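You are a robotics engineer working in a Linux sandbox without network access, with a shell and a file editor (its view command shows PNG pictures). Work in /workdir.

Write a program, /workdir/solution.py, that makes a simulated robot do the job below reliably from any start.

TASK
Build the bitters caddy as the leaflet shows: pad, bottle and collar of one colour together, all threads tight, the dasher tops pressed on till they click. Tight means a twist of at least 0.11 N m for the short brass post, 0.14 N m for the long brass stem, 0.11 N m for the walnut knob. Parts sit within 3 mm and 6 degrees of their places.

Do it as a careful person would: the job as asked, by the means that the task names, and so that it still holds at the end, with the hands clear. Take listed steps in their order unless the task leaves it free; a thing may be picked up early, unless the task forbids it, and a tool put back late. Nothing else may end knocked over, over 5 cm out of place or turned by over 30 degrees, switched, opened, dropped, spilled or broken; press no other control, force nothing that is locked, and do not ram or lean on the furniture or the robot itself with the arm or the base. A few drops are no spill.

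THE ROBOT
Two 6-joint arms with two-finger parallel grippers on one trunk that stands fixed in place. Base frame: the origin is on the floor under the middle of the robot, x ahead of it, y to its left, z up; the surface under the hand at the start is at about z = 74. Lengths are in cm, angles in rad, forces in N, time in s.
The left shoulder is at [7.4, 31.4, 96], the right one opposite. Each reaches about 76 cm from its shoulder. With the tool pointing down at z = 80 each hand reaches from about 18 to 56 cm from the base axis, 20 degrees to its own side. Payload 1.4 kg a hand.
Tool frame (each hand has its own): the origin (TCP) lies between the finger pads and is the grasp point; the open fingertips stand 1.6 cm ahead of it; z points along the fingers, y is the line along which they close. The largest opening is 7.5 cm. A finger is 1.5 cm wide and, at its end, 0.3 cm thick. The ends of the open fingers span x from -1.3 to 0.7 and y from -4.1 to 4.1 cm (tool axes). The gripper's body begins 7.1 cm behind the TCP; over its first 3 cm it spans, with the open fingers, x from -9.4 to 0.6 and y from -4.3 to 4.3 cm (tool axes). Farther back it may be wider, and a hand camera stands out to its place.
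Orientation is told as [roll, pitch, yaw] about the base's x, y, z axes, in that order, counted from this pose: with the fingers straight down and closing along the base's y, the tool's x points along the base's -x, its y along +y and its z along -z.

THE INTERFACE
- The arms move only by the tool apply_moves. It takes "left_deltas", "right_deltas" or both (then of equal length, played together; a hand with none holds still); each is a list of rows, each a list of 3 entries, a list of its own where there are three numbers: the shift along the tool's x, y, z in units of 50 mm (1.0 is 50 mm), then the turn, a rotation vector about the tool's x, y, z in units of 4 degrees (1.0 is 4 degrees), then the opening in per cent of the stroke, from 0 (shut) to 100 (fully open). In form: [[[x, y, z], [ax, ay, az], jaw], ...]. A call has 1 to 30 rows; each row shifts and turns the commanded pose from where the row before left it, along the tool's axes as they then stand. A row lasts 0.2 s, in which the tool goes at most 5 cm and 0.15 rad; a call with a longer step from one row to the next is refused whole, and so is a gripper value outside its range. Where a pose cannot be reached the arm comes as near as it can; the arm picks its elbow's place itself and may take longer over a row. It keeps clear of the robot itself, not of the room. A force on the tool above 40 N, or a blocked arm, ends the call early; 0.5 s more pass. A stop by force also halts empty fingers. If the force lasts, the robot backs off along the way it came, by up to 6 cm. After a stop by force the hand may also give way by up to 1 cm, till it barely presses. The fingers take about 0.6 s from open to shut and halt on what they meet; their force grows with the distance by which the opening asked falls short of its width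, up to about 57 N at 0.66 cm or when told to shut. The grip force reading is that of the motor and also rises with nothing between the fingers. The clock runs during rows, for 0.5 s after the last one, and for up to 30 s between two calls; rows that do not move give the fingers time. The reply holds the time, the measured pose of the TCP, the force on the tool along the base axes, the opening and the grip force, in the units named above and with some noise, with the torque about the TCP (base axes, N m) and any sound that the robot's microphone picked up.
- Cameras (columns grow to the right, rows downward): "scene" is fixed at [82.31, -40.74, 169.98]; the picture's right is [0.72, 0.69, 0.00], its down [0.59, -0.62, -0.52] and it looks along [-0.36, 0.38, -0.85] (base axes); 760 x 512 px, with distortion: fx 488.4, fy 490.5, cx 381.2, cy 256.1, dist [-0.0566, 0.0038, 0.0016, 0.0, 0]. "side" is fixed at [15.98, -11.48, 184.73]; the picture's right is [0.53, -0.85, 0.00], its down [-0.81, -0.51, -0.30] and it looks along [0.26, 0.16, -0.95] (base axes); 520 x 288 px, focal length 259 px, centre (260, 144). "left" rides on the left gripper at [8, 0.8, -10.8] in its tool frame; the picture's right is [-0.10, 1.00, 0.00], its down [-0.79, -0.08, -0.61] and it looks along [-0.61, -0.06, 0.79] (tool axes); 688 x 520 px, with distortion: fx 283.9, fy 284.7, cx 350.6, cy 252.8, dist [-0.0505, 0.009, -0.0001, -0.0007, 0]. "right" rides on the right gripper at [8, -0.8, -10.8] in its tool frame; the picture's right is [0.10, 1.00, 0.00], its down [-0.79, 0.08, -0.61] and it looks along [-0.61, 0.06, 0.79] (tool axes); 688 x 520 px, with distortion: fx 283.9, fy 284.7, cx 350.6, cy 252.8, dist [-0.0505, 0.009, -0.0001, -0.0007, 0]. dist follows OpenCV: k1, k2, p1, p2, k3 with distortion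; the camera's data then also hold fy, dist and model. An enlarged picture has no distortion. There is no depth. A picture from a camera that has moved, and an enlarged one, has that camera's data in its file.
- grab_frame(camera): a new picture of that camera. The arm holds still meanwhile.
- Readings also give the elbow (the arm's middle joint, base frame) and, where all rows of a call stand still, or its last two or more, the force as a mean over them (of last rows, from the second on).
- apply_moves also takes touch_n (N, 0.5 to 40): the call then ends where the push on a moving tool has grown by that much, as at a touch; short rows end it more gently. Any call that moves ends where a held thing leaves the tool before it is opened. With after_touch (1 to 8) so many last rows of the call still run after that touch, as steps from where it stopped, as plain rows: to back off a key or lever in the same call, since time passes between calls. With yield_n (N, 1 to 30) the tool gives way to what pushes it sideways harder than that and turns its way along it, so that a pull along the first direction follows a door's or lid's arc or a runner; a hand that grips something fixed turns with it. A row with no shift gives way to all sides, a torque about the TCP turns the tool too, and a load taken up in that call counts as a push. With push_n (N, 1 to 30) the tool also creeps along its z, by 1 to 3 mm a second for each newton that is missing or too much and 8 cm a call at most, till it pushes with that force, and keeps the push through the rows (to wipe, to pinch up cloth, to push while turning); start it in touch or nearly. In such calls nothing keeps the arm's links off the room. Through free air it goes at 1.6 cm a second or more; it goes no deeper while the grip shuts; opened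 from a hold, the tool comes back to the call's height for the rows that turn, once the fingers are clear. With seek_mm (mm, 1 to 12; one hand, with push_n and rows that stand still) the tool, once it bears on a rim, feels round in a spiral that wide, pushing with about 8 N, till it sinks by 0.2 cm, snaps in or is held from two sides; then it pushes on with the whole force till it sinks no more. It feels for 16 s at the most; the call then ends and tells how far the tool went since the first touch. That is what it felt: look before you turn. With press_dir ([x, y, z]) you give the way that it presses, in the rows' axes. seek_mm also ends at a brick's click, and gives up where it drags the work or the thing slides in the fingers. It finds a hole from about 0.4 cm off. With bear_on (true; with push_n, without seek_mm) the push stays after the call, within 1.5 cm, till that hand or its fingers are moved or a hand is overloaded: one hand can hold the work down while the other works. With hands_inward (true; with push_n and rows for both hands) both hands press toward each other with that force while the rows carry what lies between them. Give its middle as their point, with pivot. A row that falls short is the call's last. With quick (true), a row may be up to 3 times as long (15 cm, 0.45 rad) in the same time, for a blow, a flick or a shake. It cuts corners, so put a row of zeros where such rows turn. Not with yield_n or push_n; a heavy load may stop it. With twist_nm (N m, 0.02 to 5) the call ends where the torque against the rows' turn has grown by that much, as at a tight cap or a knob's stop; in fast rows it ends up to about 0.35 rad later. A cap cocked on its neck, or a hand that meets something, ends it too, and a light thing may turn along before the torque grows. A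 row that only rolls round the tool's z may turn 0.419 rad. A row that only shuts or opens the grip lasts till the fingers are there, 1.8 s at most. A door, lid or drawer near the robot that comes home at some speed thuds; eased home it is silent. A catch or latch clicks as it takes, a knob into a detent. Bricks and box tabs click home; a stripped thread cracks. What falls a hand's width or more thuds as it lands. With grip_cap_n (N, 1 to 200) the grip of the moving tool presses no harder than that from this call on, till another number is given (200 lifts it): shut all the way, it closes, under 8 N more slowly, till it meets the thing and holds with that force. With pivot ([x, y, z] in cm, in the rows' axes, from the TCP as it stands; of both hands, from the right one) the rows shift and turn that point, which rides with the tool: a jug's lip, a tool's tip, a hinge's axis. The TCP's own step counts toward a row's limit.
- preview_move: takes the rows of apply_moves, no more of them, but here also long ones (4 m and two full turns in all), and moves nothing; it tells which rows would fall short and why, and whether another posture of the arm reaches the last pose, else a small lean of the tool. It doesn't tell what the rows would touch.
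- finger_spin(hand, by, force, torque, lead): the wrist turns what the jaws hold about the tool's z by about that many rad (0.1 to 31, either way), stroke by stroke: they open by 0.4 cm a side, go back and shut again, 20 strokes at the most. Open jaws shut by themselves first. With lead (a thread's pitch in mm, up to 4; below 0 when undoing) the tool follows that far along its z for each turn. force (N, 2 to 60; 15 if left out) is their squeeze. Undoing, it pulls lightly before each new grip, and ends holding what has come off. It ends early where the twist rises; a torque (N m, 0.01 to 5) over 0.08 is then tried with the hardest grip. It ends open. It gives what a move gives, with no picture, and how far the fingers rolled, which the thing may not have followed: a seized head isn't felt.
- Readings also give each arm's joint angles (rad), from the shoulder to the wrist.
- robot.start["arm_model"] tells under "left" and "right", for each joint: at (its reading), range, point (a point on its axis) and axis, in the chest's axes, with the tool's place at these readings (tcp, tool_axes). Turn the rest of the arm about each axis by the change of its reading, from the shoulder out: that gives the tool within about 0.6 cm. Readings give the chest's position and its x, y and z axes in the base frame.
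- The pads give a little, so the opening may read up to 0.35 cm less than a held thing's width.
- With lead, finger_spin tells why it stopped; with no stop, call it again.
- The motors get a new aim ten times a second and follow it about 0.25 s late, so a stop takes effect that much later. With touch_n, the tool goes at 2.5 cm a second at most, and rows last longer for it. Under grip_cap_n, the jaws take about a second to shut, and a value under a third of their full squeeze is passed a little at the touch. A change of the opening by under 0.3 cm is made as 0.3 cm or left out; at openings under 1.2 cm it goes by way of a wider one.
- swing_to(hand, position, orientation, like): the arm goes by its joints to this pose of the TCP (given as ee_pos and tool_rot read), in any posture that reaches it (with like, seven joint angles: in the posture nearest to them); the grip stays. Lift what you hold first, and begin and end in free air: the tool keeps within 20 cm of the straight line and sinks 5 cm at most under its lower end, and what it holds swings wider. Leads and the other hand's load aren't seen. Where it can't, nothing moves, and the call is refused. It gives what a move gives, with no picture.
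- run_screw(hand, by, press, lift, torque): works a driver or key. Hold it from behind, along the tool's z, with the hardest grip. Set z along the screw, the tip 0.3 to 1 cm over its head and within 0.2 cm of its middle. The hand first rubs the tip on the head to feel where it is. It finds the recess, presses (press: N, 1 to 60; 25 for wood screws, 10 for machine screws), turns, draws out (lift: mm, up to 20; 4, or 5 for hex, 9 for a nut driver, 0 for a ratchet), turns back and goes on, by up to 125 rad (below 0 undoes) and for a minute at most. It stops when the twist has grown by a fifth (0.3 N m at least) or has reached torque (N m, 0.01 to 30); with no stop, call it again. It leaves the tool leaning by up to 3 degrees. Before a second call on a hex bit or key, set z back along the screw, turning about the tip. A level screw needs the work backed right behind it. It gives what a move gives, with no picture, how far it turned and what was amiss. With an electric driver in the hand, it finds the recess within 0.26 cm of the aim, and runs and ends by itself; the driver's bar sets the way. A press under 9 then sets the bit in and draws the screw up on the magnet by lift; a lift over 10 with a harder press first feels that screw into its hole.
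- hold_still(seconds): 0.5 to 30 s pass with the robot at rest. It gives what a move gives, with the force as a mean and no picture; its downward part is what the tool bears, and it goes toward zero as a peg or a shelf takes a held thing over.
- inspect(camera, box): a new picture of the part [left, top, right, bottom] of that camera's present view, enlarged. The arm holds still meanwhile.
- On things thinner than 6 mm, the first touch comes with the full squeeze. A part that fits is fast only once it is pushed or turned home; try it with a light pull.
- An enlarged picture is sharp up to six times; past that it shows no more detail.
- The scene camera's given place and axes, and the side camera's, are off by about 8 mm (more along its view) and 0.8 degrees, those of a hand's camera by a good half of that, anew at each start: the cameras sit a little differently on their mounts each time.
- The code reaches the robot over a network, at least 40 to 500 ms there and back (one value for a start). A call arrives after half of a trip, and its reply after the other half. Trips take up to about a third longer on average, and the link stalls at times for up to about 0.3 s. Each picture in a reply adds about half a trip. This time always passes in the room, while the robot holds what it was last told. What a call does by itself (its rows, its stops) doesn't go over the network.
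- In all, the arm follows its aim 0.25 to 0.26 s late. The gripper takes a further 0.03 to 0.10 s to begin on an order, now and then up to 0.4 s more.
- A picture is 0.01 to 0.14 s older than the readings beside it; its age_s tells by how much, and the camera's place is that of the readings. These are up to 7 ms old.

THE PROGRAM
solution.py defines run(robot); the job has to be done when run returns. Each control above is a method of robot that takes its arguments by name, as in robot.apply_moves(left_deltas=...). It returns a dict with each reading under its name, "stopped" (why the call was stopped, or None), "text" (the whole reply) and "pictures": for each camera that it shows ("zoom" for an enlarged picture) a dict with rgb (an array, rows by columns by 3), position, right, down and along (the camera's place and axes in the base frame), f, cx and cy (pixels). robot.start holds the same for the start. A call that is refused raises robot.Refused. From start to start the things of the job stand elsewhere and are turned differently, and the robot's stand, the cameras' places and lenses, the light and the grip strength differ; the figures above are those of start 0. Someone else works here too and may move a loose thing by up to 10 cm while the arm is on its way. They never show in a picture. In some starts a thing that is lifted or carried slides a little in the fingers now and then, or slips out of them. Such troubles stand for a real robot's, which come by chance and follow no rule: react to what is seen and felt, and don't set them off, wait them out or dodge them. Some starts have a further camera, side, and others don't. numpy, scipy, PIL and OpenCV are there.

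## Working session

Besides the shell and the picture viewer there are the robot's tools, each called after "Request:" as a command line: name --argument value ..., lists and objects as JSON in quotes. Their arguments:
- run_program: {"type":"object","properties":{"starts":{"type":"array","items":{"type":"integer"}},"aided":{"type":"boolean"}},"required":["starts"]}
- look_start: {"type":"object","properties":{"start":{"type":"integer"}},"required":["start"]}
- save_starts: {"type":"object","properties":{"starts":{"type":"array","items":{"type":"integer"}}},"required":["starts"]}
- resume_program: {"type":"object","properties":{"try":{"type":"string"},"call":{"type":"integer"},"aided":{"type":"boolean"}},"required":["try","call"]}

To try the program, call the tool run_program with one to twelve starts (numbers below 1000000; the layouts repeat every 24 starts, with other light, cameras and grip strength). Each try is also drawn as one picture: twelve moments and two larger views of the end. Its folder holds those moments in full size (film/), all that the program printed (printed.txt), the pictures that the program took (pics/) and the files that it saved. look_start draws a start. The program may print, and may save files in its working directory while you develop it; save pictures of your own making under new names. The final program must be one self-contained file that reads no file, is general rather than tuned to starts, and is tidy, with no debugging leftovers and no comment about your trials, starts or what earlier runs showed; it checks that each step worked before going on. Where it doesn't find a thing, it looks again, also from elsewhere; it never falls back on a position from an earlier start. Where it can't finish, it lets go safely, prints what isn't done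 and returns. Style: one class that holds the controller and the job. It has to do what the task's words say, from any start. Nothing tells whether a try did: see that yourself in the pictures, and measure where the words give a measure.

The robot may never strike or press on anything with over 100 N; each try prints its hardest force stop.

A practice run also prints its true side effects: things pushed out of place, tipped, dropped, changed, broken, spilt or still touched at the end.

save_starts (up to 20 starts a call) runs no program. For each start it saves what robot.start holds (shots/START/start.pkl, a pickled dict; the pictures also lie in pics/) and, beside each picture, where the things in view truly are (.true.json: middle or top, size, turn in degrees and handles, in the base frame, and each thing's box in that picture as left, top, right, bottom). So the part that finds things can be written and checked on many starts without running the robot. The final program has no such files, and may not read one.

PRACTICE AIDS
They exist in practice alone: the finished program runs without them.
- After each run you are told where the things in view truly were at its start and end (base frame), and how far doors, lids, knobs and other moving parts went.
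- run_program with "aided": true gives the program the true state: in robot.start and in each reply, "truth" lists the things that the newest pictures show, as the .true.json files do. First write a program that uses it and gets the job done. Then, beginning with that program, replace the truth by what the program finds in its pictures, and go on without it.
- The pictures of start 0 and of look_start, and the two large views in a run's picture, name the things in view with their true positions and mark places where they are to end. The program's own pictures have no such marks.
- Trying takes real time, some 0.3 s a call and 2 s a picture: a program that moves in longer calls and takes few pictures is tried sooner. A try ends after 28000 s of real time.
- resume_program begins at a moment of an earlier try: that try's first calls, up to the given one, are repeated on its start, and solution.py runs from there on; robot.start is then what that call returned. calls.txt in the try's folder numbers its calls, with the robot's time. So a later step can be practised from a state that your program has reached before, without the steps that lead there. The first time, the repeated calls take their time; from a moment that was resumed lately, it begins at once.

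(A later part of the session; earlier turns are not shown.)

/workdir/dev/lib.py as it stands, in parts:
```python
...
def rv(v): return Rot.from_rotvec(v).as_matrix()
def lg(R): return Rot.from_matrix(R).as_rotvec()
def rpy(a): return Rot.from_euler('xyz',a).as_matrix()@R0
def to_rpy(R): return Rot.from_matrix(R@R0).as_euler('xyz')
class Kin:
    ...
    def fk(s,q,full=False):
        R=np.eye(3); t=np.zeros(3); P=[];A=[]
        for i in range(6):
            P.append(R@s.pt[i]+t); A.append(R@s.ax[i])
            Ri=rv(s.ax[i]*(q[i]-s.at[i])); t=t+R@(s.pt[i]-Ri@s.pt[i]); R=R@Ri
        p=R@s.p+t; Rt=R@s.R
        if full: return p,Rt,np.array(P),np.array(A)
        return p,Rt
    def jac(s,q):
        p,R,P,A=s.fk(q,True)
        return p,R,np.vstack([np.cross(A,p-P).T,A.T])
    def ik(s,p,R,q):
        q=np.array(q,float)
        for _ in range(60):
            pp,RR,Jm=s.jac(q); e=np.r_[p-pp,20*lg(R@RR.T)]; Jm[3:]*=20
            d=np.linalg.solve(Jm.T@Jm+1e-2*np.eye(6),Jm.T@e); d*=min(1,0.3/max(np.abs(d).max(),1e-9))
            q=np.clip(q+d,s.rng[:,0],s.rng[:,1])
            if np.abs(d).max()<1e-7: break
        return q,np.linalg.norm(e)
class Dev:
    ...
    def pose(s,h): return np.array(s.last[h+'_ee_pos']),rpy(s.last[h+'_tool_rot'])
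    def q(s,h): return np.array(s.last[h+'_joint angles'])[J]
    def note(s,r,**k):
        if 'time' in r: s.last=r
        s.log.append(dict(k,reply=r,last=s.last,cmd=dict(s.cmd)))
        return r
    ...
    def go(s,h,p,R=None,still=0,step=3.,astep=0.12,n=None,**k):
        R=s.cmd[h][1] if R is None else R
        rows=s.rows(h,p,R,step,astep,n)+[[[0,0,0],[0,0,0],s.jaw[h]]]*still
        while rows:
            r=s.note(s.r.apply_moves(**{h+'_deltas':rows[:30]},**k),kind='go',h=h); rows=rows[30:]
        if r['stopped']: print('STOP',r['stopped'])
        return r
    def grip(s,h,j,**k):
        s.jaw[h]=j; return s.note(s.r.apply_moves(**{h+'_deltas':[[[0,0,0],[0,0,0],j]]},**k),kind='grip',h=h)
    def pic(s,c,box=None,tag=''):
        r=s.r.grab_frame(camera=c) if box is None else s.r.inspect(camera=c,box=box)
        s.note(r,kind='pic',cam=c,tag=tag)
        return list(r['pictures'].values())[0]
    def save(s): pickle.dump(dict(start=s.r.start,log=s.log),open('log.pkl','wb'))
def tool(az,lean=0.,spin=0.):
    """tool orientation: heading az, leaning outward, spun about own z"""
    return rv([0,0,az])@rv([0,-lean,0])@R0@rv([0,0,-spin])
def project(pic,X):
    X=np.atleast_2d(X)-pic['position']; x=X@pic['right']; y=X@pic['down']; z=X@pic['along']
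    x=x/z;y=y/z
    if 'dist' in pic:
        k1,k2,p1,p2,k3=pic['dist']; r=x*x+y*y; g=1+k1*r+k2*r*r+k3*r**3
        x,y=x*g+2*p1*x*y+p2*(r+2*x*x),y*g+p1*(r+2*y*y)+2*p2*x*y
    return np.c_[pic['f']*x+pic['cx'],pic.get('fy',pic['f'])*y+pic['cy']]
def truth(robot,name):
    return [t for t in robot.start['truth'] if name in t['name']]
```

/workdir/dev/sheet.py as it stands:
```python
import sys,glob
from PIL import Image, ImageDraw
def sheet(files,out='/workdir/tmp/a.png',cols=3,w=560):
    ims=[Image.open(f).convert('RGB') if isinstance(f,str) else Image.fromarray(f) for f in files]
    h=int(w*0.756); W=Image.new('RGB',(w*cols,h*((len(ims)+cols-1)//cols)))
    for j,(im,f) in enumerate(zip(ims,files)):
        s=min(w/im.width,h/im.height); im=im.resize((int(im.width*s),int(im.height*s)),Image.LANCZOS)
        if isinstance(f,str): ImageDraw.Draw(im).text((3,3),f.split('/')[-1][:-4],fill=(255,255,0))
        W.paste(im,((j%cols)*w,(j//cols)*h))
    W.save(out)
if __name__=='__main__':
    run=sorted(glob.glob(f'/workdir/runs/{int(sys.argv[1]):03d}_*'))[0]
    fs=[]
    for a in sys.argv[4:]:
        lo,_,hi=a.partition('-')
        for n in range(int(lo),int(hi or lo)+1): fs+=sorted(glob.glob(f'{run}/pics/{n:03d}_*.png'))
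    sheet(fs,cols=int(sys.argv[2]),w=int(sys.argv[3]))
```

View /workdir/tmp/a.png

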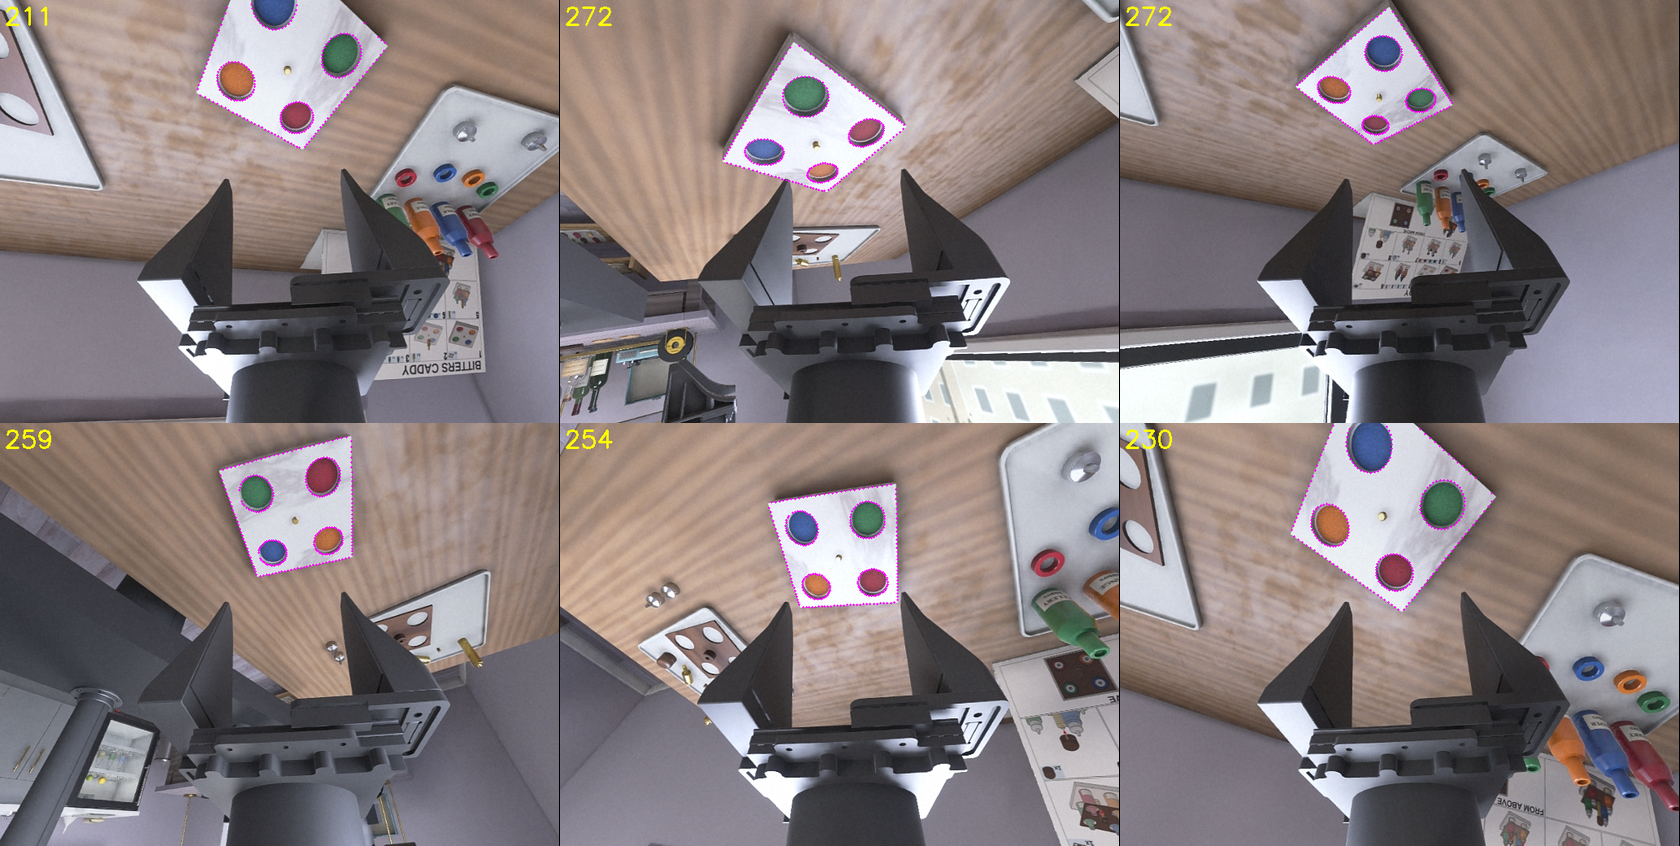

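```bash
cd /workdir; cat > tmp/cal2.py <<'EOF'
import sys; sys.path.insert(0,'/workdir/dev')
from vis import *
D=pickle.load(open('tmp/cal.pkl','rb'))
def gtorque(k,q):
    p,R,P,A=k.fk(q,True)
    ms=[((P[1]+P[2])/2,1.3,1),((P[2]+P[3])/2,1.0,2),((P[3]+P[4])/2,.45,3),(P[4]*.3+P[5]*.7,.4,4),(p+R@[-4.2,0,-10],.6,5)]
    return np.array([sum(A[j]@np.cross((c-P[j])/100,[0,0,-9.8*m]) for c,m,l in ms if l>=j) for j in range(6)])
for st,(start,B,res) in D.items():
  for h in('left','right'):
    k=Kin(start,h); rs=[r for r in res if r['h']==h and r['inl']>200]
    for r in rs:
        l=r['last']; r['p']=np.array(l[h+'_ee_pos']); r['Rt']=rpy(l[h+'_tool_rot']); r['q']=k.ik(r['p'],r['Rt'],np.array(l[h+'_joint angles'])[J])[0]; r['tau']=gtorque(k,r['q'])
        r['m']=r['Rt'].T@(r['C0']-r['p']); r['Rm']=r['Rt'].T@r['R0']
    m=np.mean([r['m'] for r in rs],0); Rm=Rot.from_matrix([r['Rm'] for r in rs]).mean().as_matrix()
    print(st,h,len(rs),m,np.std([r['m'] for r in rs],0))
    for name,use in (('off',()),('off+sag',('s',)),('off+sag+lash',('s','b')),('off+sag+lash+gain',('s','b','g'))):
        def f(x,prior=True):
            o=[]
            for r in rs:
                dq=x[:6]+('s' in use)*x[13:19]*r['tau']+('b' in use)*x[19:25]*np.tanh(r['tau']/.03)+('g' in use)*x[25:31]*(r['q']-[0,.8,1.2,.8,1.57,0])
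                p,R=k.fk(r['q']+dq); C=p+R@(m+x[6:9]); Rc=R@rv(x[9:12])@Rm
                Y=rv([0,0,x[12]]); Ct=B+Y@(r['C']-B); Rt=Y@r['R']
                o.append(np.r_[10*(Rc@Rt.T@(B-Ct)+C-B)/.5,np.degrees(lg(Rc@Rt.T))/.15])
            if not prior: return np.array(o)
            return np.r_[np.ravel(o),x[:6]/.1,x[6:9]/.5,x[9:12]/.02,x[12]/.005,x[13:19]/.05,x[19:25]/.03,x[25:31]/.03]
        x=least_squares(f,np.zeros(31),loss='soft_l1').x; o=f(x,False)
        print('  ',name,'rms mm',(o[:,:3].std(0)*.5).round(2),'deg',(o[:,3:].std(0)*.15).round(2),'off',np.degrees(x[:6]).round(1),'cam',x[6:9].round(2),np.degrees(x[9:12]).round(1), *([np.degrees(x[13:19]).round(2)] if 's' in use else []), *([np.degrees(x[19:25]).round(2)] if 'b' in use else []),*([x[25:31]] if 'g' in use else []))
EOF
python3 tmp/cal2.py
```

```text
9 left 19 [  7.977   0.787 -10.796] [0.03  0.021 0.016]
   off rms mm [1.14 1.82 1.36] deg [0.17 0.15 0.16] off [ 1.2  0.9 -1.1  1.   4.3 -2.1] cam [ 0.34 -0.   -0.91] [-0.  -0.7  0.1]
   off+sag rms mm [0.63 1.36 0.7 ] deg [0.19 0.11 0.16] off [ 1.2  2.3 -2.2  1.   4.2 -1.9] cam [ 0.4  -0.03 -1.  ] [-0.2 -0.7  0.1] [-0.   -0.11  0.16  0.43 -1.58 -0.3 ]
   off+sag+lash rms mm [0.62 1.36 0.7 ] deg [0.19 0.11 0.16] off [ 1.2  2.1 -2.   0.9  4.2 -1.9] cam [ 0.39 -0.03 -1.  ] [-0.2 -0.7  0.1] [ 0.   -0.11  0.15  0.44 -1.77 -0.05] [-0.    0.18 -0.17  0.09  0.02 -0.57]
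   off+sag+lash+gain rms mm [0.65 0.93 0.56] deg [0.16 0.11 0.15] off [ 2.  -3.1 -1.6  0.6  4.2 -1.8] cam [ 0.38 -0.02 -1.16] [-0.2 -0.7  0.1] [ 0.    0.43  0.06  0.47 -0.89 -0.12] [-0.   -0.25 -0.14  0.08 -0.   -2.76] [-0.021 -0.06   0.003  0.004 -0.002 -0.003]
9 right 17 [  7.992  -0.803 -10.769] [0.045 0.033 0.02 ]
   off rms mm [1.05 0.9  0.8 ] deg [0.11 0.11 0.17] off [-1.5  0.5  0.1  1.1 -2.3 -1.5] cam [-0.24 -0.38  0.08] [ 0.2 -0.3  0.3]
   off+sag rms mm [1.   0.84 0.8 ] deg [0.11 0.11 0.18] off [-1.5  0.4  1.8  1.1 -2.3 -1.5] cam [-0.21 -0.37  0.25] [ 0.2 -0.3  0.3] [-0.    0.01 -0.38  0.82  0.16  0.09]
   off+sag+lash rms mm [0.98 0.81 0.8 ] deg [0.11 0.11 0.17] off [-1.5  0.3  1.7  1.  -2.3 -1.6] cam [-0.21 -0.38  0.26] [ 0.2 -0.3  0.3] [ 0.    0.01 -0.39  0.81 -0.67  0.01] [-0.    0.03  0.14  0.11  0.11  0.12]
   off+sag+lash+gain rms mm [0.99 0.77 0.74] deg [0.12 0.09 0.18] off [-1.4 -0.4  3.1  0.6 -2.3 -1.7] cam [-0.21 -0.37  0.16] [ 0.2 -0.3  0.3] [-0.    0.09 -0.66  1.37  0.59  0.01] [-0.   -0.04  0.25  0.06  0.12  0.09] [-0.002 -0.014 -0.004  0.003  0.012 -0.   ]
0 left 11 [  7.991   0.775 -10.801] [0.029 0.024 0.027]
   off rms mm [3.21 2.18 3.15] deg [0.17 0.14 0.15] off [ 0.3  4.5 -7.2  7.4  3.7 -1.1] cam [ 0.25 -0.02  0.44] [-0.2 -0.   0.1]
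   off+sag rms mm [1.06 2.29 0.51] deg [0.25 0.41 0.17] off [ 0.2  8.6 -8.   6.3  3.6 -0.9] cam [ 0.37 -0.06  0.06] [-0.4  0.1  0.1] [ 0.   -0.41  0.31  0.96 -2.98 -0.04]
   off+sag+lash rms mm [0.89 2.27 0.53] deg [0.27 0.44 0.17] off [ 0.2  8.2 -7.6  6.4  3.6 -0.9] cam [ 0.38 -0.05  0.09] [-0.5  0.1  0.1] [-0.   -0.41  0.29  1.24 -1.76 -0.01] [ 0.    0.44 -0.42 -0.07 -0.15 -0.16]
   off+sag+lash+gain rms mm [0.89 0.84 0.5 ] deg [0.14 0.36 0.28] off [ 1.8  7.3 -6.2  5.3  3.6 -0.9] cam [ 0.28  0.03 -0.51] [-0.4 -0.1  0. ] [-0.   -0.31  0.2   0.47  0.04 -0.13] [ 0.    0.42 -0.39  0.04 -0.08 -3.79] [-0.058 -0.02  -0.004  0.003  0.001 -0.   ]
0 right 8 [  7.949  -0.751 -10.763] [0.06  0.038 0.028]
   off rms mm [2.11 2.06 2.77] deg [0.13 0.13 0.15] off [ 1.2 -3.1  5.1 -4.8  0.5  0.2] cam [0.41 0.51 1.11] [-0.4 -0.4 -0.4]
   off+sag rms mm [0.78 1.75 0.76] deg [0.39 0.25 0.15] off [ 1.3 -7.1  2.7 -4.   1.   1.6] cam [0.35 0.48 1.37] [-0.5 -0.3 -0.4] [ 0.    0.29  0.57 -1.77  1.88 -0.  ]
   off+sag+lash rms mm [0.76 1.71 0.79] deg [0.39 0.24 0.15] off [ 1.3 -6.7  2.3 -3.7  1.1  1.7] cam [0.34 0.48 1.34] [-0.5 -0.3 -0.4] [ 0.    0.29  0.62 -1.83  2.26 -0.  ] [ 0.   -0.4   0.19 -0.28 -0.07 -0.01]
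   off+sag+lash+gain rms mm [0.17 1.24 1.11] deg [0.26 0.1  0.23] off [-0.4 -6.5  4.1 -3.8  1.1  1.5] cam [0.4  0.49 1.67] [-0.6 -0.2 -0.4] [-0.    0.23  0.22 -0.37  0.6   0.05] [ 0.   -0.4   0.31 -0.29 -0.24  0.66] [ 0.037 -0.018 -0.031 -0.024 -0.007  0.   ]
7 left 18 [  7.989   0.768 -10.797] [0.02  0.024 0.009]
   off rms mm [1.86 2.03 1.86] deg [0.13 0.24 0.18] off [-0.4  1.7 -1.7  2.4  0.8 -2.9] cam [-0.38 -0.18  0.2 ] [-0.2 -0.1  0.3]
   off+sag rms mm [0.99 1.39 0.69] deg [0.22 0.2  0.18] off [-0.4  3.4 -2.1  2.6  0.7 -2.7] cam [-0.32 -0.17  0.3 ] [-0.3 -0.   0.3] [ 0.   -0.16 -0.02  0.68 -2.1  -0.11]
   off+sag+lash rms mm [0.9  1.4  0.67] deg [0.23 0.2  0.18] off [-0.4  3.1 -2.2  2.5  0.7 -2.7] cam [-0.31 -0.18  0.28] [-0.3 -0.   0.3] [ 0.   -0.16  0.03  0.67 -1.09 -0.02] [ 0.    0.25 -0.18  0.03 -0.13 -0.23]
   off+sag+lash+gain rms mm [0.72 0.74 0.7 ] deg [0.16 0.18 0.21] off [ 0.6 -0.4 -1.3  2.2  0.8 -2.8] cam [-0.31 -0.14  0.01] [-0.3 -0.1  0.2] [ 0.    0.22 -0.15  0.75 -0.77 -0.1 ] [ 0.   -0.03 -0.11 -0.01 -0.17 -1.76] [-0.032 -0.048 -0.001  0.002 -0.014 -0.001]
7 right 17 [  7.967  -0.748 -10.78 ] [0.039 0.028 0.025]
   off rms mm [0.88 0.96 0.81] deg [0.09 0.14 0.17] off [-1.  -0.4  1.1 -0.4 -1.8 -0.9] cam [-0.24  0.02  0.39] [-0.2 -0.2 -0. ]
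   off+sag rms mm [0.89 0.93 0.61] deg [0.08 0.16 0.17] off [-1.  -1.1  3.1 -0.5 -1.8 -0.9] cam [-0.26  0.03  0.45] [-0.2 -0.2 -0.1] [ 0.    0.04 -0.32  0.15  0.19  0.28]
   off+sag+lash rms mm [0.88 0.92 0.62] deg [0.09 0.15 0.18] off [-1.  -1.   2.7 -0.5 -1.8 -0.9] cam [-0.25  0.03  0.45] [-0.2 -0.2 -0.1] [ 0.    0.05 -0.31  0.16  0.57  0.06] [ 0.   -0.09  0.22 -0.04 -0.05  0.77]
   off+sag+lash+gain rms mm [0.95 0.81 0.58] deg [0.1  0.15 0.17] off [-0.7 -1.1  2.8 -0.7 -1.9 -0.9] cam [-0.27  0.03  0.32] [-0.2 -0.2 -0.1] [ 0.    0.06 -0.3   0.34  1.54  0.06] [-0.   -0.1   0.23 -0.07 -0.05  0.81] [-0.005 -0.007 -0.006 -0.002  0.007  0.   ]
11 left 18 [  7.984   0.776 -10.792] [0.029 0.025 0.017]
   off rms mm [1.54 1.45 0.9 ] deg [0.15 0.24 0.2 ] off [-0.9  0.9 -1.   1.8 -1.7 -2.7] cam [-0.38 -0.26  0.46] [ 0.1 -0.2  0.4]
   off+sag rms mm [0.71 1.29 0.53] deg [0.17 0.17 0.2 ] off [-0.9  1.7 -2.3  1.9 -1.8 -2.4] cam [-0.33 -0.28  0.62] [ 0.  -0.1  0.4] [-0.   -0.08  0.14  1.3  -0.68  0.22]
   off+sag+lash rms mm [0.75 1.23 0.54] deg [0.16 0.16 0.19] off [-0.9  1.6 -2.2  2.  -1.8 -2.4] cam [-0.32 -0.28  0.63] [ 0.  -0.1  0.4] [-0.   -0.08  0.15  1.37 -0.07  0.04] [ 0.    0.14 -0.19 -0.11 -0.08  0.45]
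   off+sag+lash+gain rms mm [0.63 0.88 0.53] deg [0.14 0.14 0.18] off [-0.3  1.  -1.4  1.6 -1.7 -2.4] cam [-0.35 -0.26  0.38] [ 0.1 -0.2  0.3] [-0.   -0.01  0.04  1.3   0.19 -0.07] [-0.    0.09 -0.13 -0.09 -0.09 -0.98] [-0.023 -0.013 -0.002  0.001 -0.007 -0.002]
11 right 11 [  7.988  -0.733 -10.783] [0.038 0.026 0.019]
   off rms mm [1.22 0.88 0.85] deg [0.14 0.09 0.18] off [-0.   0.7 -0.2  0.9  1.6  0.6] cam [-0.12 -0.   -0.27] [ 0.1 -0.2  0. ]
   off+sag rms mm [1.06 1.04 0.63] deg [0.12 0.06 0.18] off [-0.1  1.7  1.2  0.8  1.5  0.5] cam [-0.09  0.01 -0.28] [ 0.1 -0.3  0. ] [ 0.   -0.07 -0.32  0.62  0.    0.4 ]
   off+sag+lash rms mm [1.12 0.95 0.61] deg [0.12 0.06 0.16] off [-0.1  1.5  1.   0.7  1.5  0.5] cam [-0.11  0.01 -0.29] [ 0.1 -0.3  0. ] [ 0.   -0.07 -0.3   0.61 -1.95  0.06] [-0.    0.13  0.09  0.06  0.22  0.82]
   off+sag+lash+gain rms mm [1.2  0.64 0.6 ] deg [0.12 0.04 0.18] off [0.8 2.6 1.6 0.8 1.5 0.4] cam [-0.13  0.   -0.42] [ 0.  -0.4  0. ] [-0.   -0.15 -0.44  0.36 -0.32 -0.08] [-0.    0.21  0.14  0.07  0.13 -1.07] [-0.019  0.007  0.002 -0.005 -0.003 -0.003]
```

```bash
cd /workdir; cat > tmp/cal3.py <<'EOF'
exec(open('tmp/cal2.py').read().split("    print(st,h")[0]+'''
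    for name in ('tcp const','tcp const+sep. joint offs','+tool rot','2x+sag'):
        def f(x,prior=True):
            o=[];E=[]
            for r in rs:
                p,R=k.fk(r['q']+x[:6]); 
                if name=='tcp const': p=r['p']+x[13:16]
                if name=='tcp const+sep. joint offs': p=k.fk(r['q']+x[16:22])[0]
                if name=='+tool rot': p=p+x[13:16]; 
                if name=='2x+sag': p=k.fk(r['q']+x[16:22])[0]+x[13:16]
                C=p+R@(m+x[6:9]); Rc=R@rv(x[9:12])@Rm
                Y=rv([0,0,x[12]]); Ct=B+Y@(r['C']-B); Rt=Y@r['R']
                o.append(np.r_[10*(Rc@Rt.T@(B-Ct)+C-B)/.5,np.degrees(lg(Rc@Rt.T))/.15])
            if not prior: return np.array(o)
            return np.r_[np.ravel(o),x[:6]/.1,x[6:9]/.5,x[9:12]/.02,x[12]/.005,x[13:16]/2,x[16:22]/.05]
        x=least_squares(f,np.zeros(22),loss='soft_l1').x; o=f(x,False)
        print(st,h,name,'rms mm',(o[:,:3].std(0)*.5).round(2),'deg',(o[:,3:].std(0)*.15).round(2),'off',np.degrees(x[:6]).round(1),'cam',x[6:9].round(2),np.degrees(x[9:12]).round(1),x[13:16].round(2),np.degrees(x[16:22]).round(1))
''')
EOF
python3 tmp/cal3.py
```

```text
9 left tcp const rms mm [1.14 1.52 2.05] deg [0.19 0.13 0.16] off [ 1.2  0.3  0.3  0.3  4.4 -1.9] cam [ 0.47  0.2  -0.71] [-0.1 -0.8 -0. ] [0.21 0.06 0.18] [0. 0. 0. 0. 0. 0.]
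9 left tcp const+sep. joint offs rms mm [0.93 1.28 1.07] deg [0.17 0.14 0.16] off [ 0.7  0.3  0.3  0.3  4.3 -2.1] cam [ 0.46  0.11 -0.59] [-0.  -0.8  0. ] [ 0. -0. -0.] [ 0.9 -1.   1.1 -1.2  3.1 -0.8]
9 left +tool rot rms mm [0.71 1.06 0.72] deg [0.17 0.14 0.16] off [ 0.5 -0.8  0.9  0.9  4.3 -2. ] cam [ 0.42  0.01 -1.06] [-0.1 -0.8  0.1] [ 0.34 -1.03 -0.44] [0. 0. 0. 0. 0. 0.]
9 left 2x+sag rms mm [0.76 0.95 0.56] deg [0.16 0.14 0.16] off [ 0.4  0.3  0.3  0.3  4.3 -2.2] cam [ 0.41  0.16 -1.02] [-0.  -0.8 -0. ] [ 0.53 -0.83 -0.11] [ 0.6 -0.3  0.6  1.2  3.5  0.1]
9 right tcp const rms mm [1.1  1.15 1.73] deg [0.1  0.1  0.17] off [-0.4  0.6  0.6  0.6 -2.3 -1.2] cam [-0.19 -0.49  0.4 ] [ 0.2 -0.3  0.2] [-0.03 -0.8  -0.14] [0. 0. 0. 0. 0. 0.]
9 right tcp const+sep. joint offs rms mm [1.02 0.8  0.6 ] deg [0.1  0.1  0.17] off [-0.8  0.6  0.6  0.6 -2.2 -1.1] cam [-0.2  -0.46  0.12] [ 0.2 -0.3  0.2] [0. 0. 0.] [-1.9  0.2  0.5  0.6 -3.5 -1.1]
9 right +tool rot rms mm [1.07 0.87 0.79] deg [0.11 0.1  0.17] off [-0.8  0.5  0.5  0.6 -2.3 -1.3] cam [-0.23 -0.38  0.12] [ 0.2 -0.3  0.3] [ 0.4  -0.41  0.23] [0. 0. 0. 0. 0. 0.]
9 right 2x+sag rms mm [0.99 0.82 0.59] deg [0.1  0.1  0.17] off [-0.6  0.6  0.6  0.6 -2.2 -1.1] cam [-0.2  -0.45  0.15] [ 0.2 -0.3  0.2] [ 0.14 -0.28 -0.04] [-1.5  0.1  0.6  0.4 -3.4 -1.2]
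0 left tcp const rms mm [2.49 1.93 3.23] deg [0.16 0.14 0.16] off [ 1.2  1.6  1.6  1.6  3.8 -0.8] cam [0.5  0.14 0.95] [-0.2 -0.1 -0. ] [0.29 0.7  0.49] [0. 0. 0. 0. 0. 0.]
0 left tcp const+sep. joint offs rms mm [2.   1.88 2.3 ] deg [0.15 0.13 0.16] off [ 0.4  1.6  1.6  1.6  3.8 -1.1] cam [0.46 0.18 1.07] [-0.2 -0.1 -0.1] [0. 0. 0.] [-0.  -2.4  2.3 -1.6  2.6  0. ]
0 left +tool rot rms mm [0.7  0.88 0.62] deg [0.15 0.14 0.16] off [ 0.8 -1.1  0.1  5.9  3.7 -1.1] cam [ 0.36  0.09 -0.2 ] [-0.2 -0.1 -0. ] [ 2.14 -0.77 -1.5 ] [0. 0. 0. 0. 0. 0.]
0 left 2x+sag rms mm [0.69 0.84 0.65] deg [0.15 0.14 0.16] off [ 0.7  1.6  1.6  1.6  3.7 -1.1] cam [ 0.33  0.17 -0.28] [-0.2 -0.1 -0.1] [ 2.24 -0.79 -1.46] [ 0.8 -0.7 -0.2  6.5  3.5 -0.2]
0 right tcp const rms mm [0.53 1.15 1.83] deg [0.08 0.09 0.14] off [-0.3 -1.  -1.  -1.   0.6  0.3] cam [0.19 0.61 0.65] [-0.4 -0.2 -0.3] [-0.59  0.61 -0.06] [0. 0. 0. 0. 0. 0.]
0 right tcp const+sep. joint offs rms mm [0.52 1.14 1.61] deg [0.1  0.08 0.14] off [ 0.3 -1.  -1.  -1.   0.7  0.5] cam [0.19 0.38 0.54] [-0.4 -0.2 -0.2] [ 0. -0. -0.] [ 0.7  0.3 -0.1 -0.2 -0.8  3. ]
0 right +tool rot rms mm [0.64 0.76 0.52] deg [0.07 0.1  0.14] off [-0.3  0.4  0.5 -3.9  0.5  0.3] cam [0.33 0.6  1.28] [-0.4 -0.2 -0.5] [-1.89 -0.15  0.84] [0. 0. 0. 0. 0. 0.]
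0 right 2x+sag rms mm [0.65 0.73 0.18] deg [0.09 0.09 0.14] off [-0.1 -1.  -1.  -1.   0.6  0.4] cam [0.33 0.52 1.13] [-0.4 -0.2 -0.3] [-1.83 -0.01  0.85] [-0.7  0.6  0.3 -3.5 -0.5  1.1]
7 left tcp const rms mm [1.81 1.81 1.75] deg [0.13 0.22 0.18] off [ 0.1  0.9  0.9  0.9  0.8 -3.1] cam [-0.19  0.11  0.6 ] [-0.2 -0.2  0. ] [ 0.11  0.51 -0.01] [0. 0. 0. 0. 0. 0.]
7 left tcp const+sep. joint offs rms mm [1.45 1.44 1.52] deg [0.13 0.22 0.18] off [-0.2  0.9  0.9  0.9  0.8 -2.9] cam [-0.2  -0.05  0.85] [-0.2 -0.2  0.1] [-0.  0.  0.] [-0.5 -1.7  2.  -1.3  0.2 -2.4]
7 left +tool rot rms mm [0.84 0.94 0.79] deg [0.14 0.23 0.18] off [ 0.3 -0.7  1.1  2.2  0.8 -2.8] cam [-0.27 -0.12  0.14] [-0.2 -0.2  0.2] [ 1.29 -0.2  -0.47] [0. 0. 0. 0. 0. 0.]
7 left 2x+sag rms mm [0.87 0.85 0.76] deg [0.14 0.22 0.18] off [ 0.3  0.9  0.9  0.9  0.8 -3. ] cam [-0.29  0.11  0.05] [-0.2 -0.2  0. ] [ 1.45 -0.26 -0.35] [ 0.1 -0.   0.5  3.1  0.1  0.5]
7 right tcp const rms mm [0.97 1.08 1.34] deg [0.08 0.13 0.17] off [ 0.5  0.1  0.1  0.1 -1.8 -0.8] cam [-0.24 -0.03  0.47] [-0.2 -0.2  0. ] [ 0.02 -0.49 -0.02] [0. 0. 0. 0. 0. 0.]
7 right tcp const+sep. joint offs rms mm [0.86 0.82 0.72] deg [0.08 0.13 0.17] off [-0.2  0.1  0.1  0.1 -1.8 -0.6] cam [-0.27 -0.06  0.26] [-0.1 -0.2  0. ] [ 0. -0. -0.] [-1.3  0.2  0.3  0.3 -2.7  0.2]
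7 right +tool rot rms mm [0.92 0.88 0.59] deg [0.1  0.15 0.17] off [-2.   0.1  0.8 -0.7 -1.9 -1. ] cam [-0.26  0.04  0.49] [-0.2 -0.2 -0.1] [-0.82  0.44  0.37] [0. 0. 0. 0. 0. 0.]
7 right 2x+sag rms mm [0.84 0.85 0.55] deg [0.08 0.13 0.17] off [-1.5  0.1  0.1  0.1 -1.8 -0.6] cam [-0.24 -0.03  0.48] [-0.1 -0.2  0. ] [-1.34  0.78  0.19] [-2.9  0.1  0.4 -0.7 -2.5 -0.3]
11 left tcp const rms mm [1.61 1.49 1.85] deg [0.15 0.25 0.2 ] off [-1.3  0.6  0.6  0.6 -1.7 -3. ] cam [-0.3  -0.09  0.63] [ 0.2 -0.2  0.2] [-0.14  0.21  0.03] [0. 0. 0. 0. 0. 0.]
11 left tcp const+sep. joint offs rms mm [1.51 1.21 0.98] deg [0.15 0.24 0.2 ] off [-1.2  0.6  0.6  0.6 -1.7 -3. ] cam [-0.32 -0.11  0.65] [ 0.2 -0.2  0.2] [-0.  0.  0.] [-1.  -0.4  0.5  0.2 -2.  -0.6]
11 left +tool rot rms mm [0.99 0.94 0.65] deg [0.15 0.24 0.2 ] off [-0.9 -0.8  0.9  1.6 -1.7 -2.7] cam [-0.36 -0.24  0.21] [ 0.2 -0.2  0.3] [ 0.73 -0.39 -0.48] [0. 0. 0. 0. 0. 0.]
11 left 2x+sag rms mm [1.01 0.92 0.64] deg [0.15 0.24 0.2 ] off [-0.9  0.6  0.6  0.6 -1.7 -2.9] cam [-0.37 -0.04  0.15] [ 0.2 -0.2  0.1] [ 0.83 -0.39 -0.39] [-0.9 -0.2  0.4  2.3 -1.9  0.3]
11 right tcp const rms mm [1.08 1.05 0.88] deg [0.12 0.09 0.19] off [0.2 0.5 0.5 0.5 1.6 0.7] cam [-0.01 -0.01 -0.09] [ 0.  -0.3  0. ] [ 0.14 -0.54 -0.4 ] [0. 0. 0. 0. 0. 0.]
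11 right tcp const+sep. joint offs rms mm [1.25 0.71 0.69] deg [0.12 0.08 0.19] off [-0.3  0.5  0.5  0.5  1.6  0.6] cam [-0.04  0.02 -0.12] [ 0.  -0.3  0. ] [0. 0. 0.] [-0.3  0.1  0.7  0.1  0.8  0.1]
11 right +tool rot rms mm [1.21 0.69 0.7 ] deg [0.12 0.09 0.19] off [0.6 0.2 0.6 0.8 1.5 0.6] cam [-0.06  0.02 -0.32] [ 0.1 -0.3  0. ] [ 0.72 -0.21 -0.11] [0. 0. 0. 0. 0. 0.]
11 right 2x+sag rms mm [1.15 0.55 0.57] deg [0.12 0.09 0.19] off [0.6 0.5 0.5 0.5 1.6 0.6] cam [-0.07  0.04 -0.37] [ 0.1 -0.3  0. ] [ 1.29 -0.53 -0.05] [1.2 0.4 0.4 1.3 0.8 0.1]
```

```bash
cd /workdir; rm -rf runs/008*/pics; cat > solution.py <<'EOF'
import sys; sys.path.insert(0,'/workdir/dev')
from lib import *
def run(robot):
    d=Dev(robot); h='right'; k=d.k[h]; rng=np.random.default_rng(0)
    P=np.array([31.,-2,84]); R=tool(0.8)
    d.note(robot.swing_to(hand=h,position=P.tolist(),orientation=to_rpy(R).tolist())); d.cmd[h]=(P,R)
    def qm(): return k.ik(*d.pose(h),d.q(h))[0]
    def aim(a,**kw): d.go(h,*k.fk(a),**kw); d.log[-1].update(aim=a,q=qm())
    q0=k.ik(P,R,d.q(h))[0]
    for j in range(6):
        for s in list(range(0,31,5))+list(range(25,-31,-5))+list(range(-25,1,5)):
            a=q0.copy(); a[j]+=s*1.5e-3; aim(a); d.log[-1]['j']=j
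    D=np.array([5,12,12,9,4,7])*1e-3
    for t in range(12):
        T=P+rng.uniform(-3,3,3); RT=tool(.8+rng.uniform(-.3,.3),rng.choice([0,.35])); qt=k.ik(T,RT,q0)[0]
        d.go(h,T+[0,0,3],RT); out=[]
        for it in range(6):
            e=qt-qm(); aim(qt+D*np.clip(e/.003,-1,1),step=1)
            out.append(np.round(10*(d.pose(h)[0]-T),1))
        print(*out)
    d.save()
EOF
```

```text
(no output)
```

Request:
run_program --starts '[9]' --aided true

```text
start 9: the program ran to its end; ended at 221 s after 235 calls; force stops 0; side effects: none; picture: runs/009_start9/film.png
truly, at the start (base frame, cm): marble caddy base middle [42.9, 3.6, 75.4], turned 70.0 degrees; walnut gallery plate middle [49.3, -31.7, 75.4], turned -8.0 degrees; orange bitters bottle middle [61.3, 33.3, 79.9], turned -90.0 degrees; orange neck collar middle [52.8, 39.5, 75.0], turned -90.0 degrees; red bitters bottle middle [61.3, 45.7, 79.9], turned -90.0 degrees; red neck collar middle [55.1, 27.1, 75.0], turned 179.0 degrees; green bitters bottle middle [61.3, 27.1, 79.9], turned -90.0 degrees; green neck collar middle [54.7, 44.9, 75.0], turned 96.0 degrees; blue bitters bottle middle [61.3, 39.5, 79.9], turned -90.0 degrees; blue neck collar middle [52.8, 33.3, 75.0], turned -90.0 degrees; short brass post middle [51.5, -43.2, 75.4], turned 136.0 degrees; long brass stem middle [62.3, -43.1, 78.4], turned -90.0 degrees; walnut knob middle [46.3, -43.6, 75.8], turned -90.0 degrees; steel dasher top middle [44.2, 42.7, 76.0], turned 49.0 degrees; steel dasher top middle [45.3, 30.2, 76.0], turned -90.0 degrees; steel dasher top middle [35.1, -31.0, 75.5], turned 110.0 degrees
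truly, at the end (base frame, cm): marble caddy base middle [42.9, 3.6, 75.4], turned 70.0 degrees; walnut gallery plate middle [49.3, -31.7, 75.4], turned -8.0 degrees; orange bitters bottle middle [61.3, 33.3, 79.9], turned -90.0 degrees; orange neck collar middle [52.8, 39.5, 75.0], turned -90.0 degrees; red bitters bottle middle [61.3, 45.7, 79.9], turned -90.0 degrees; red neck collar middle [55.1, 27.1, 75.0], turned 179.0 degrees; green bitters bottle middle [61.3, 27.1, 79.9], turned -90.0 degrees; green neck collar middle [54.7, 44.9, 75.0], turned 96.0 degrees; blue bitters bottle middle [61.3, 39.5, 79.9], turned -90.0 degrees; blue neck collar middle [52.8, 33.3, 75.0], turned -90.0 degrees; short brass post middle [51.5, -43.2, 75.4], turned 136.0 degrees; long brass stem middle [62.3, -43.1, 78.4], turned -90.0 degrees; walnut knob middle [46.3, -43.6, 75.8], turned -90.0 degrees; steel dasher top middle [44.2, 42.7, 76.0], turned 49.0 degrees; steel dasher top middle [45.3, 30.2, 76.0], turned -90.0 degrees; steel dasher top middle [35.1, -31.0, 75.5], turned 110.0 degrees
[-0.8 -1.  -0.3] [-0.3  0.2  1. ] [1.  0.6 0.9] [-0.8 -0.1 -0.4] [-0.   0.1  0.4] [0.2 0.8 0.8]
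[-0.5 -0.6 -1.1] [ 0.6 -0.4  0.3] [ 0.5  0.7 -0.1] [-0.9 -1.1 -0.6] [ 0.2 -0.7 -0.3] [-0.1 -0.3 -0.3]
[-1.8 -0.3 -1.5] [ 0.7 -0.9 -0.4] [-0.5  0.6 -0.6] [ 0.1 -0.8 -0.6] [-0.5  1.  -0.3] [ 0.3 -0.8 -0.6]
[-0.3 -0.4 -0.8] [0.2 1.3 0.9] [0.8 1.3 0. ] [-1.9 -1.  -0.5] [1.1 0.6 0.2] [-0.8 -0.8 -1. ]
[-1.9 -2.4 -2.3] [ 0.3 -0.8  1.4] [ 0.8  0.1 -0.4] [-1.6 -2.6 -0.1] [1.1 0.7 0.5] [-0.9 -1.3 -0.8]
[-1.7 -1.2 -1.6] [-0.5 -1.5 -1. ] [-0.9  0.2 -1.3] [-0.3 -1.5 -1. ] [-0.6  0.4 -0.5] [-0.  -0.6 -1. ]
[-0.8 -1.2 -1.4] [-1.3 -0.6 -0.6] [2.2 0.7 0.9] [-1.5  0.4  0.5] [ 1.  -0.2  0.2] [-0.1  0.6  0.5]
[-1.2 -0.2 -0. ] [-0.8 -1.5  0.4] [ 1.   1.9 -0.1] [-1.  -1.5  0.4] [-0.   0.   0.1] [ 0.5 -0.5  0.3]
[-0.4 -0.4 -0.9] [ 0.2 -1.2 -1.2] [-0.5 -0.9 -1.2] [ 0.6 -0.2 -0.1] [ 0.3 -0.6 -0.8] [-0.6 -0.9 -0.3]
[-0.2 -2.5 -1.2] [-0.4 -0.5  0.1] [0.6 0.  0.4] [-1.1 -0.4 -1.3] [-0.2 -1.5 -0.2] [-0.6 -0.3  0.1]
[ 0.3 -0.5 -0.6] [0.2 0.3 2.7] [0.8 0.8 0.3] [-0.2 -0.5  0.2] [0.4 1.1 1. ] [ 0.8 -0.1 -0.8]
[-1.8 -0.5 -2.8] [-0.4 -1.7  0.1] [-0.9  0.2 -1.5] [-0.1 -2.1  0.2] [-1.  -0.2 -1.8] [-0.7 -1.7 -1.6]
```

```bash
cd /workdir; cat > tmp/an2.py <<'EOF'
import sys,glob; sys.path.insert(0,'/workdir/dev')
from lib import *
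import cv2
L=pickle.load(open(glob.glob('runs/009*/log.pkl')[0],'rb')); k=Kin(L['start'],'right')
E=[e for e in L['log'] if 'j' in e]; q0=E[0]['aim']
im=np.full((6*150,len(E)*10+20,3),255,np.uint8)
for j in range(6):
    for key,col in(('aim',(0,0,255)),('q',(255,0,0))):
        pts=np.array([[10+10*i,75+150*j-(e[key][j]-q0[j])*1500] for i,e in enumerate(E)],np.int32); cv2.polylines(im,[pts],False,col,1,cv2.LINE_AA)
cv2.imwrite('tmp/a.png',im)
E=[e for e in L['log'] if 'aim' in e]; A=[];b=[]
for e in E:
    p,R,Jm=k.jac(e['q']); Jm[:3]/=100; r=e['reply']
    A.append(e['aim']-e['q']); b.append(Jm.T@np.r_[r['right_contact_force'],r['right_moment']])
A=np.array(A);b=np.array(b); M=np.linalg.lstsq(np.c_[A,np.ones(len(A))],b,rcond=None)[0]; print(M.T.round(1)); print(b.std(0),(np.c_[A,np.ones(len(A))]@M-b).std(0))
EOF
python3 tmp/an2.py
```

```text
[[ -34.9    1.6    3.5    5.9    1.     3.8    0. ]
 [  -3.2  -20.2  -72.7  -32.5  -17.     1.3    0.1]
 [   2.3   20.6 -127.4  -76.7  -43.    12.     0.2]
 [   3.2   32.   -74.1  -55.8  -29.3    9.3    0.1]
 [  15.7   -0.9   -1.9   -2.3   -5.9    0.7   -0. ]
 [  -2.5    0.6    1.3    1.3    1.6   -5.6   -0. ]]
[0.231 0.596 1.211 0.817 0.102 0.058] [0.206 0.429 0.968 0.653 0.092 0.053]
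```

View /workdir/tmp/a.png

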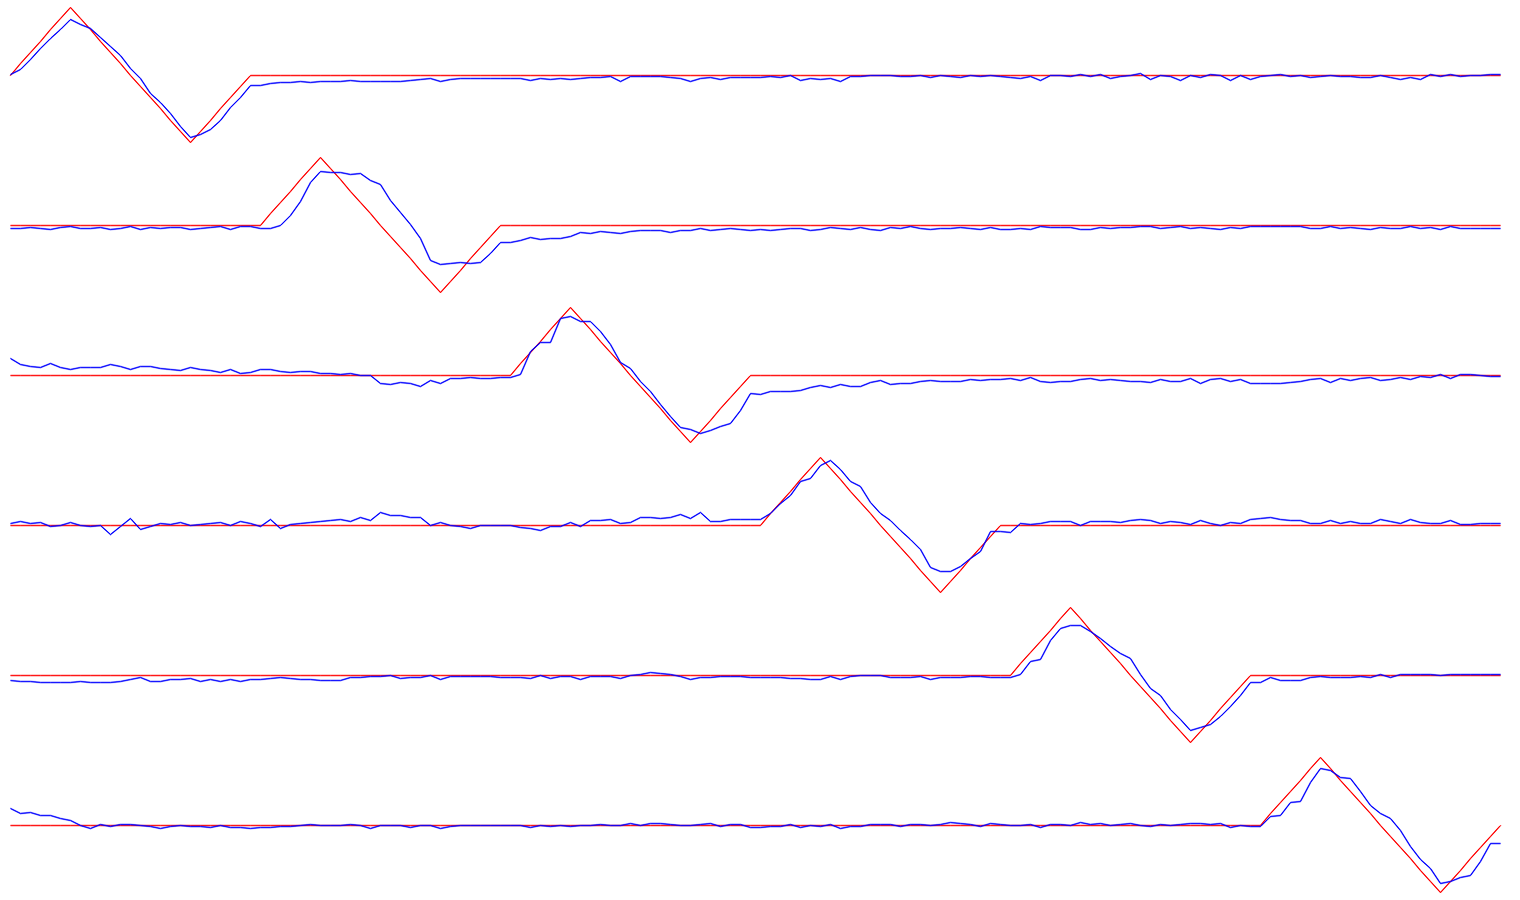

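```bash
cd /workdir; cat > solution.py <<'EOF'
import sys; sys.path.insert(0,'/workdir/dev')
from lib import *
def run(robot):
    d=Dev(robot)
    def sw(h,p,R):
        try: d.note(robot.swing_to(hand=h,position=list(map(float,p)),orientation=to_rpy(R).tolist())); d.cmd[h]=(np.array(p,float),R); return True
        except robot.Refused as e: print(e)
    def zoom(h,X,size,tag):
        p,R=d.pose(h); pic=dict(d.pic(h,tag=tag+'_wide')); u=project(pic,X)[0]; s=size*284/np.linalg.norm(X-pic['position'])/2
        d.pic(h,[int(u[0]-s*1.32),int(u[1]-s),int(u[0]+s*1.32),int(u[1]+s)],tag=tag); print(tag,len(d.log))
    B=np.array(truth(robot,'base')[0]['centre'])
    sw('left',[25,35,96],tool(0))
    sw('right',B+[-4,-4,9],tool(.7))
    for j in (100,60,25):
        d.grip('right',j); d.pic('right',[200,150,500,380],tag=f'fing{j}')
    d.grip('right',100)
    sw('right',[34,0,86],tool(0))
    sw('left',[31,14,91],tool(-1.57,.6)); zoom('left',np.array([38,-4,90.]),24,'side')
    sw('left',[25,35,96],tool(0))
    for h,names in(('right',['post','stem','knob','gallery']),('left',['green bitters','red neck','dasher'])):
        for n in names:
            t=[t for t in truth(robot,n) if (t['centre'][1]>0)==(h=='left')][-1]; X=np.array(t['centre']); S=np.array([6,30 if h=='left' else -30]); az=np.arctan2(X[1]-S[1],X[0]-S[0])
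            if n=='knob': az=-.8
            if n=='post': az=-.6
            R=tool(az,.6); p=X-R[:,2]*(5+t['size'][2]*.3)+[0,0,2]
            if sw(h,p,R): zoom(h,X,t['size'][2]*1.1+(4 if n!='gallery' else 14),n)
        sw(h,[25,35 if h=='left' else -35,96],tool(0))
    d.save()
EOF
```

```text
(no output)
```

Request:
run_program --starts '[10]' --aided true

```text
start 10: the program ran to its end; ended at 28 s after 37 calls; force stops 0; side effects: none; picture: runs/010_start10/film.png
truly, at the start (base frame, cm): marble caddy base middle [45.3, 10.0, 75.4], turned -147.0 degrees; walnut gallery plate middle [58.3, -26.1, 75.4], turned -90.0 degrees; orange bitters bottle middle [61.3, 38.3, 79.9], turned -90.0 degrees; orange neck collar middle [50.6, 44.4, 75.0], turned 18.0 degrees; red bitters bottle middle [61.3, 50.7, 79.9], turned -90.0 degrees; red neck collar middle [52.8, 32.1, 75.0], turned -90.0 degrees; green bitters bottle middle [61.3, 32.1, 79.9], turned -90.0 degrees; green neck collar middle [52.8, 50.7, 75.0], turned -90.0 degrees; blue bitters bottle middle [61.3, 44.5, 79.9], turned -90.0 degrees; blue neck collar middle [52.8, 38.3, 75.0], turned -90.0 degrees; short brass post middle [56.8, -38.1, 77.6], turned -90.0 degrees; long brass stem middle [62.3, -38.1, 78.4], turned -90.0 degrees; walnut knob middle [46.3, -38.6, 75.8], turned -90.0 degrees; steel dasher top middle [45.3, 44.5, 76.0], turned -90.0 degrees; steel dasher top middle [45.3, 35.2, 76.0], turned -90.0 degrees; steel dasher top middle [44.9, -28.4, 76.0], turned -116.0 degrees
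truly, at the end (base frame, cm): marble caddy base middle [45.3, 10.0, 75.4], turned -147.0 degrees; walnut gallery plate middle [58.3, -26.1, 75.4], turned -90.0 degrees; orange bitters bottle middle [61.3, 38.3, 79.9], turned -90.0 degrees; orange neck collar middle [50.6, 44.4, 75.0], turned 18.0 degrees; red bitters bottle middle [61.3, 50.7, 79.9], turned -90.0 degrees; red neck collar middle [52.8, 32.1, 75.0], turned -90.0 degrees; green bitters bottle middle [61.3, 32.1, 79.9], turned -90.0 degrees; green neck collar middle [52.8, 50.7, 75.0], turned -90.0 degrees; blue bitters bottle middle [61.3, 44.5, 79.9], turned -90.0 degrees; blue neck collar middle [52.8, 38.3, 75.0], turned -90.0 degrees; short brass post middle [56.8, -38.1, 77.6], turned -90.0 degrees; long brass stem middle [62.3, -38.1, 78.4], turned -90.0 degrees; walnut knob middle [46.3, -38.6, 75.8], turned -90.0 degrees; steel dasher top middle [45.3, 44.5, 76.0], turned -90.0 degrees; steel dasher top middle [45.3, 35.2, 76.0], turned -90.0 degrees; steel dasher top middle [44.9, -28.4, 76.0], turned -116.0 degrees
it found no way there; nothing moved
side 12
post 16
stem 19
knob 22
gallery 25
green bitters 29
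red neck 32
dasher 35
```

```bash
cd /workdir; python3 -c "
import sys,glob; sys.path.insert(0,'dev')
from sheet import sheet
f=sorted(glob.glob('runs/010*/pics/*zoom.png')); print(f); sheet(f,cols=3,w=620)"
```

```text
['runs/010_start10/pics/004_zoom.png', 'runs/010_start10/pics/006_zoom.png', 'runs/010_start10/pics/009_zoom.png', 'runs/010_start10/pics/014_zoom.png', 'runs/010_start10/pics/019_zoom.png', 'runs/010_start10/pics/022_zoom.png', 'runs/010_start10/pics/026_zoom.png', 'runs/010_start10/pics/029_zoom.png', 'runs/010_start10/pics/034_zoom.png', 'runs/010_start10/pics/037_zoom.png', 'runs/010_start10/pics/040_zoom.png']
```

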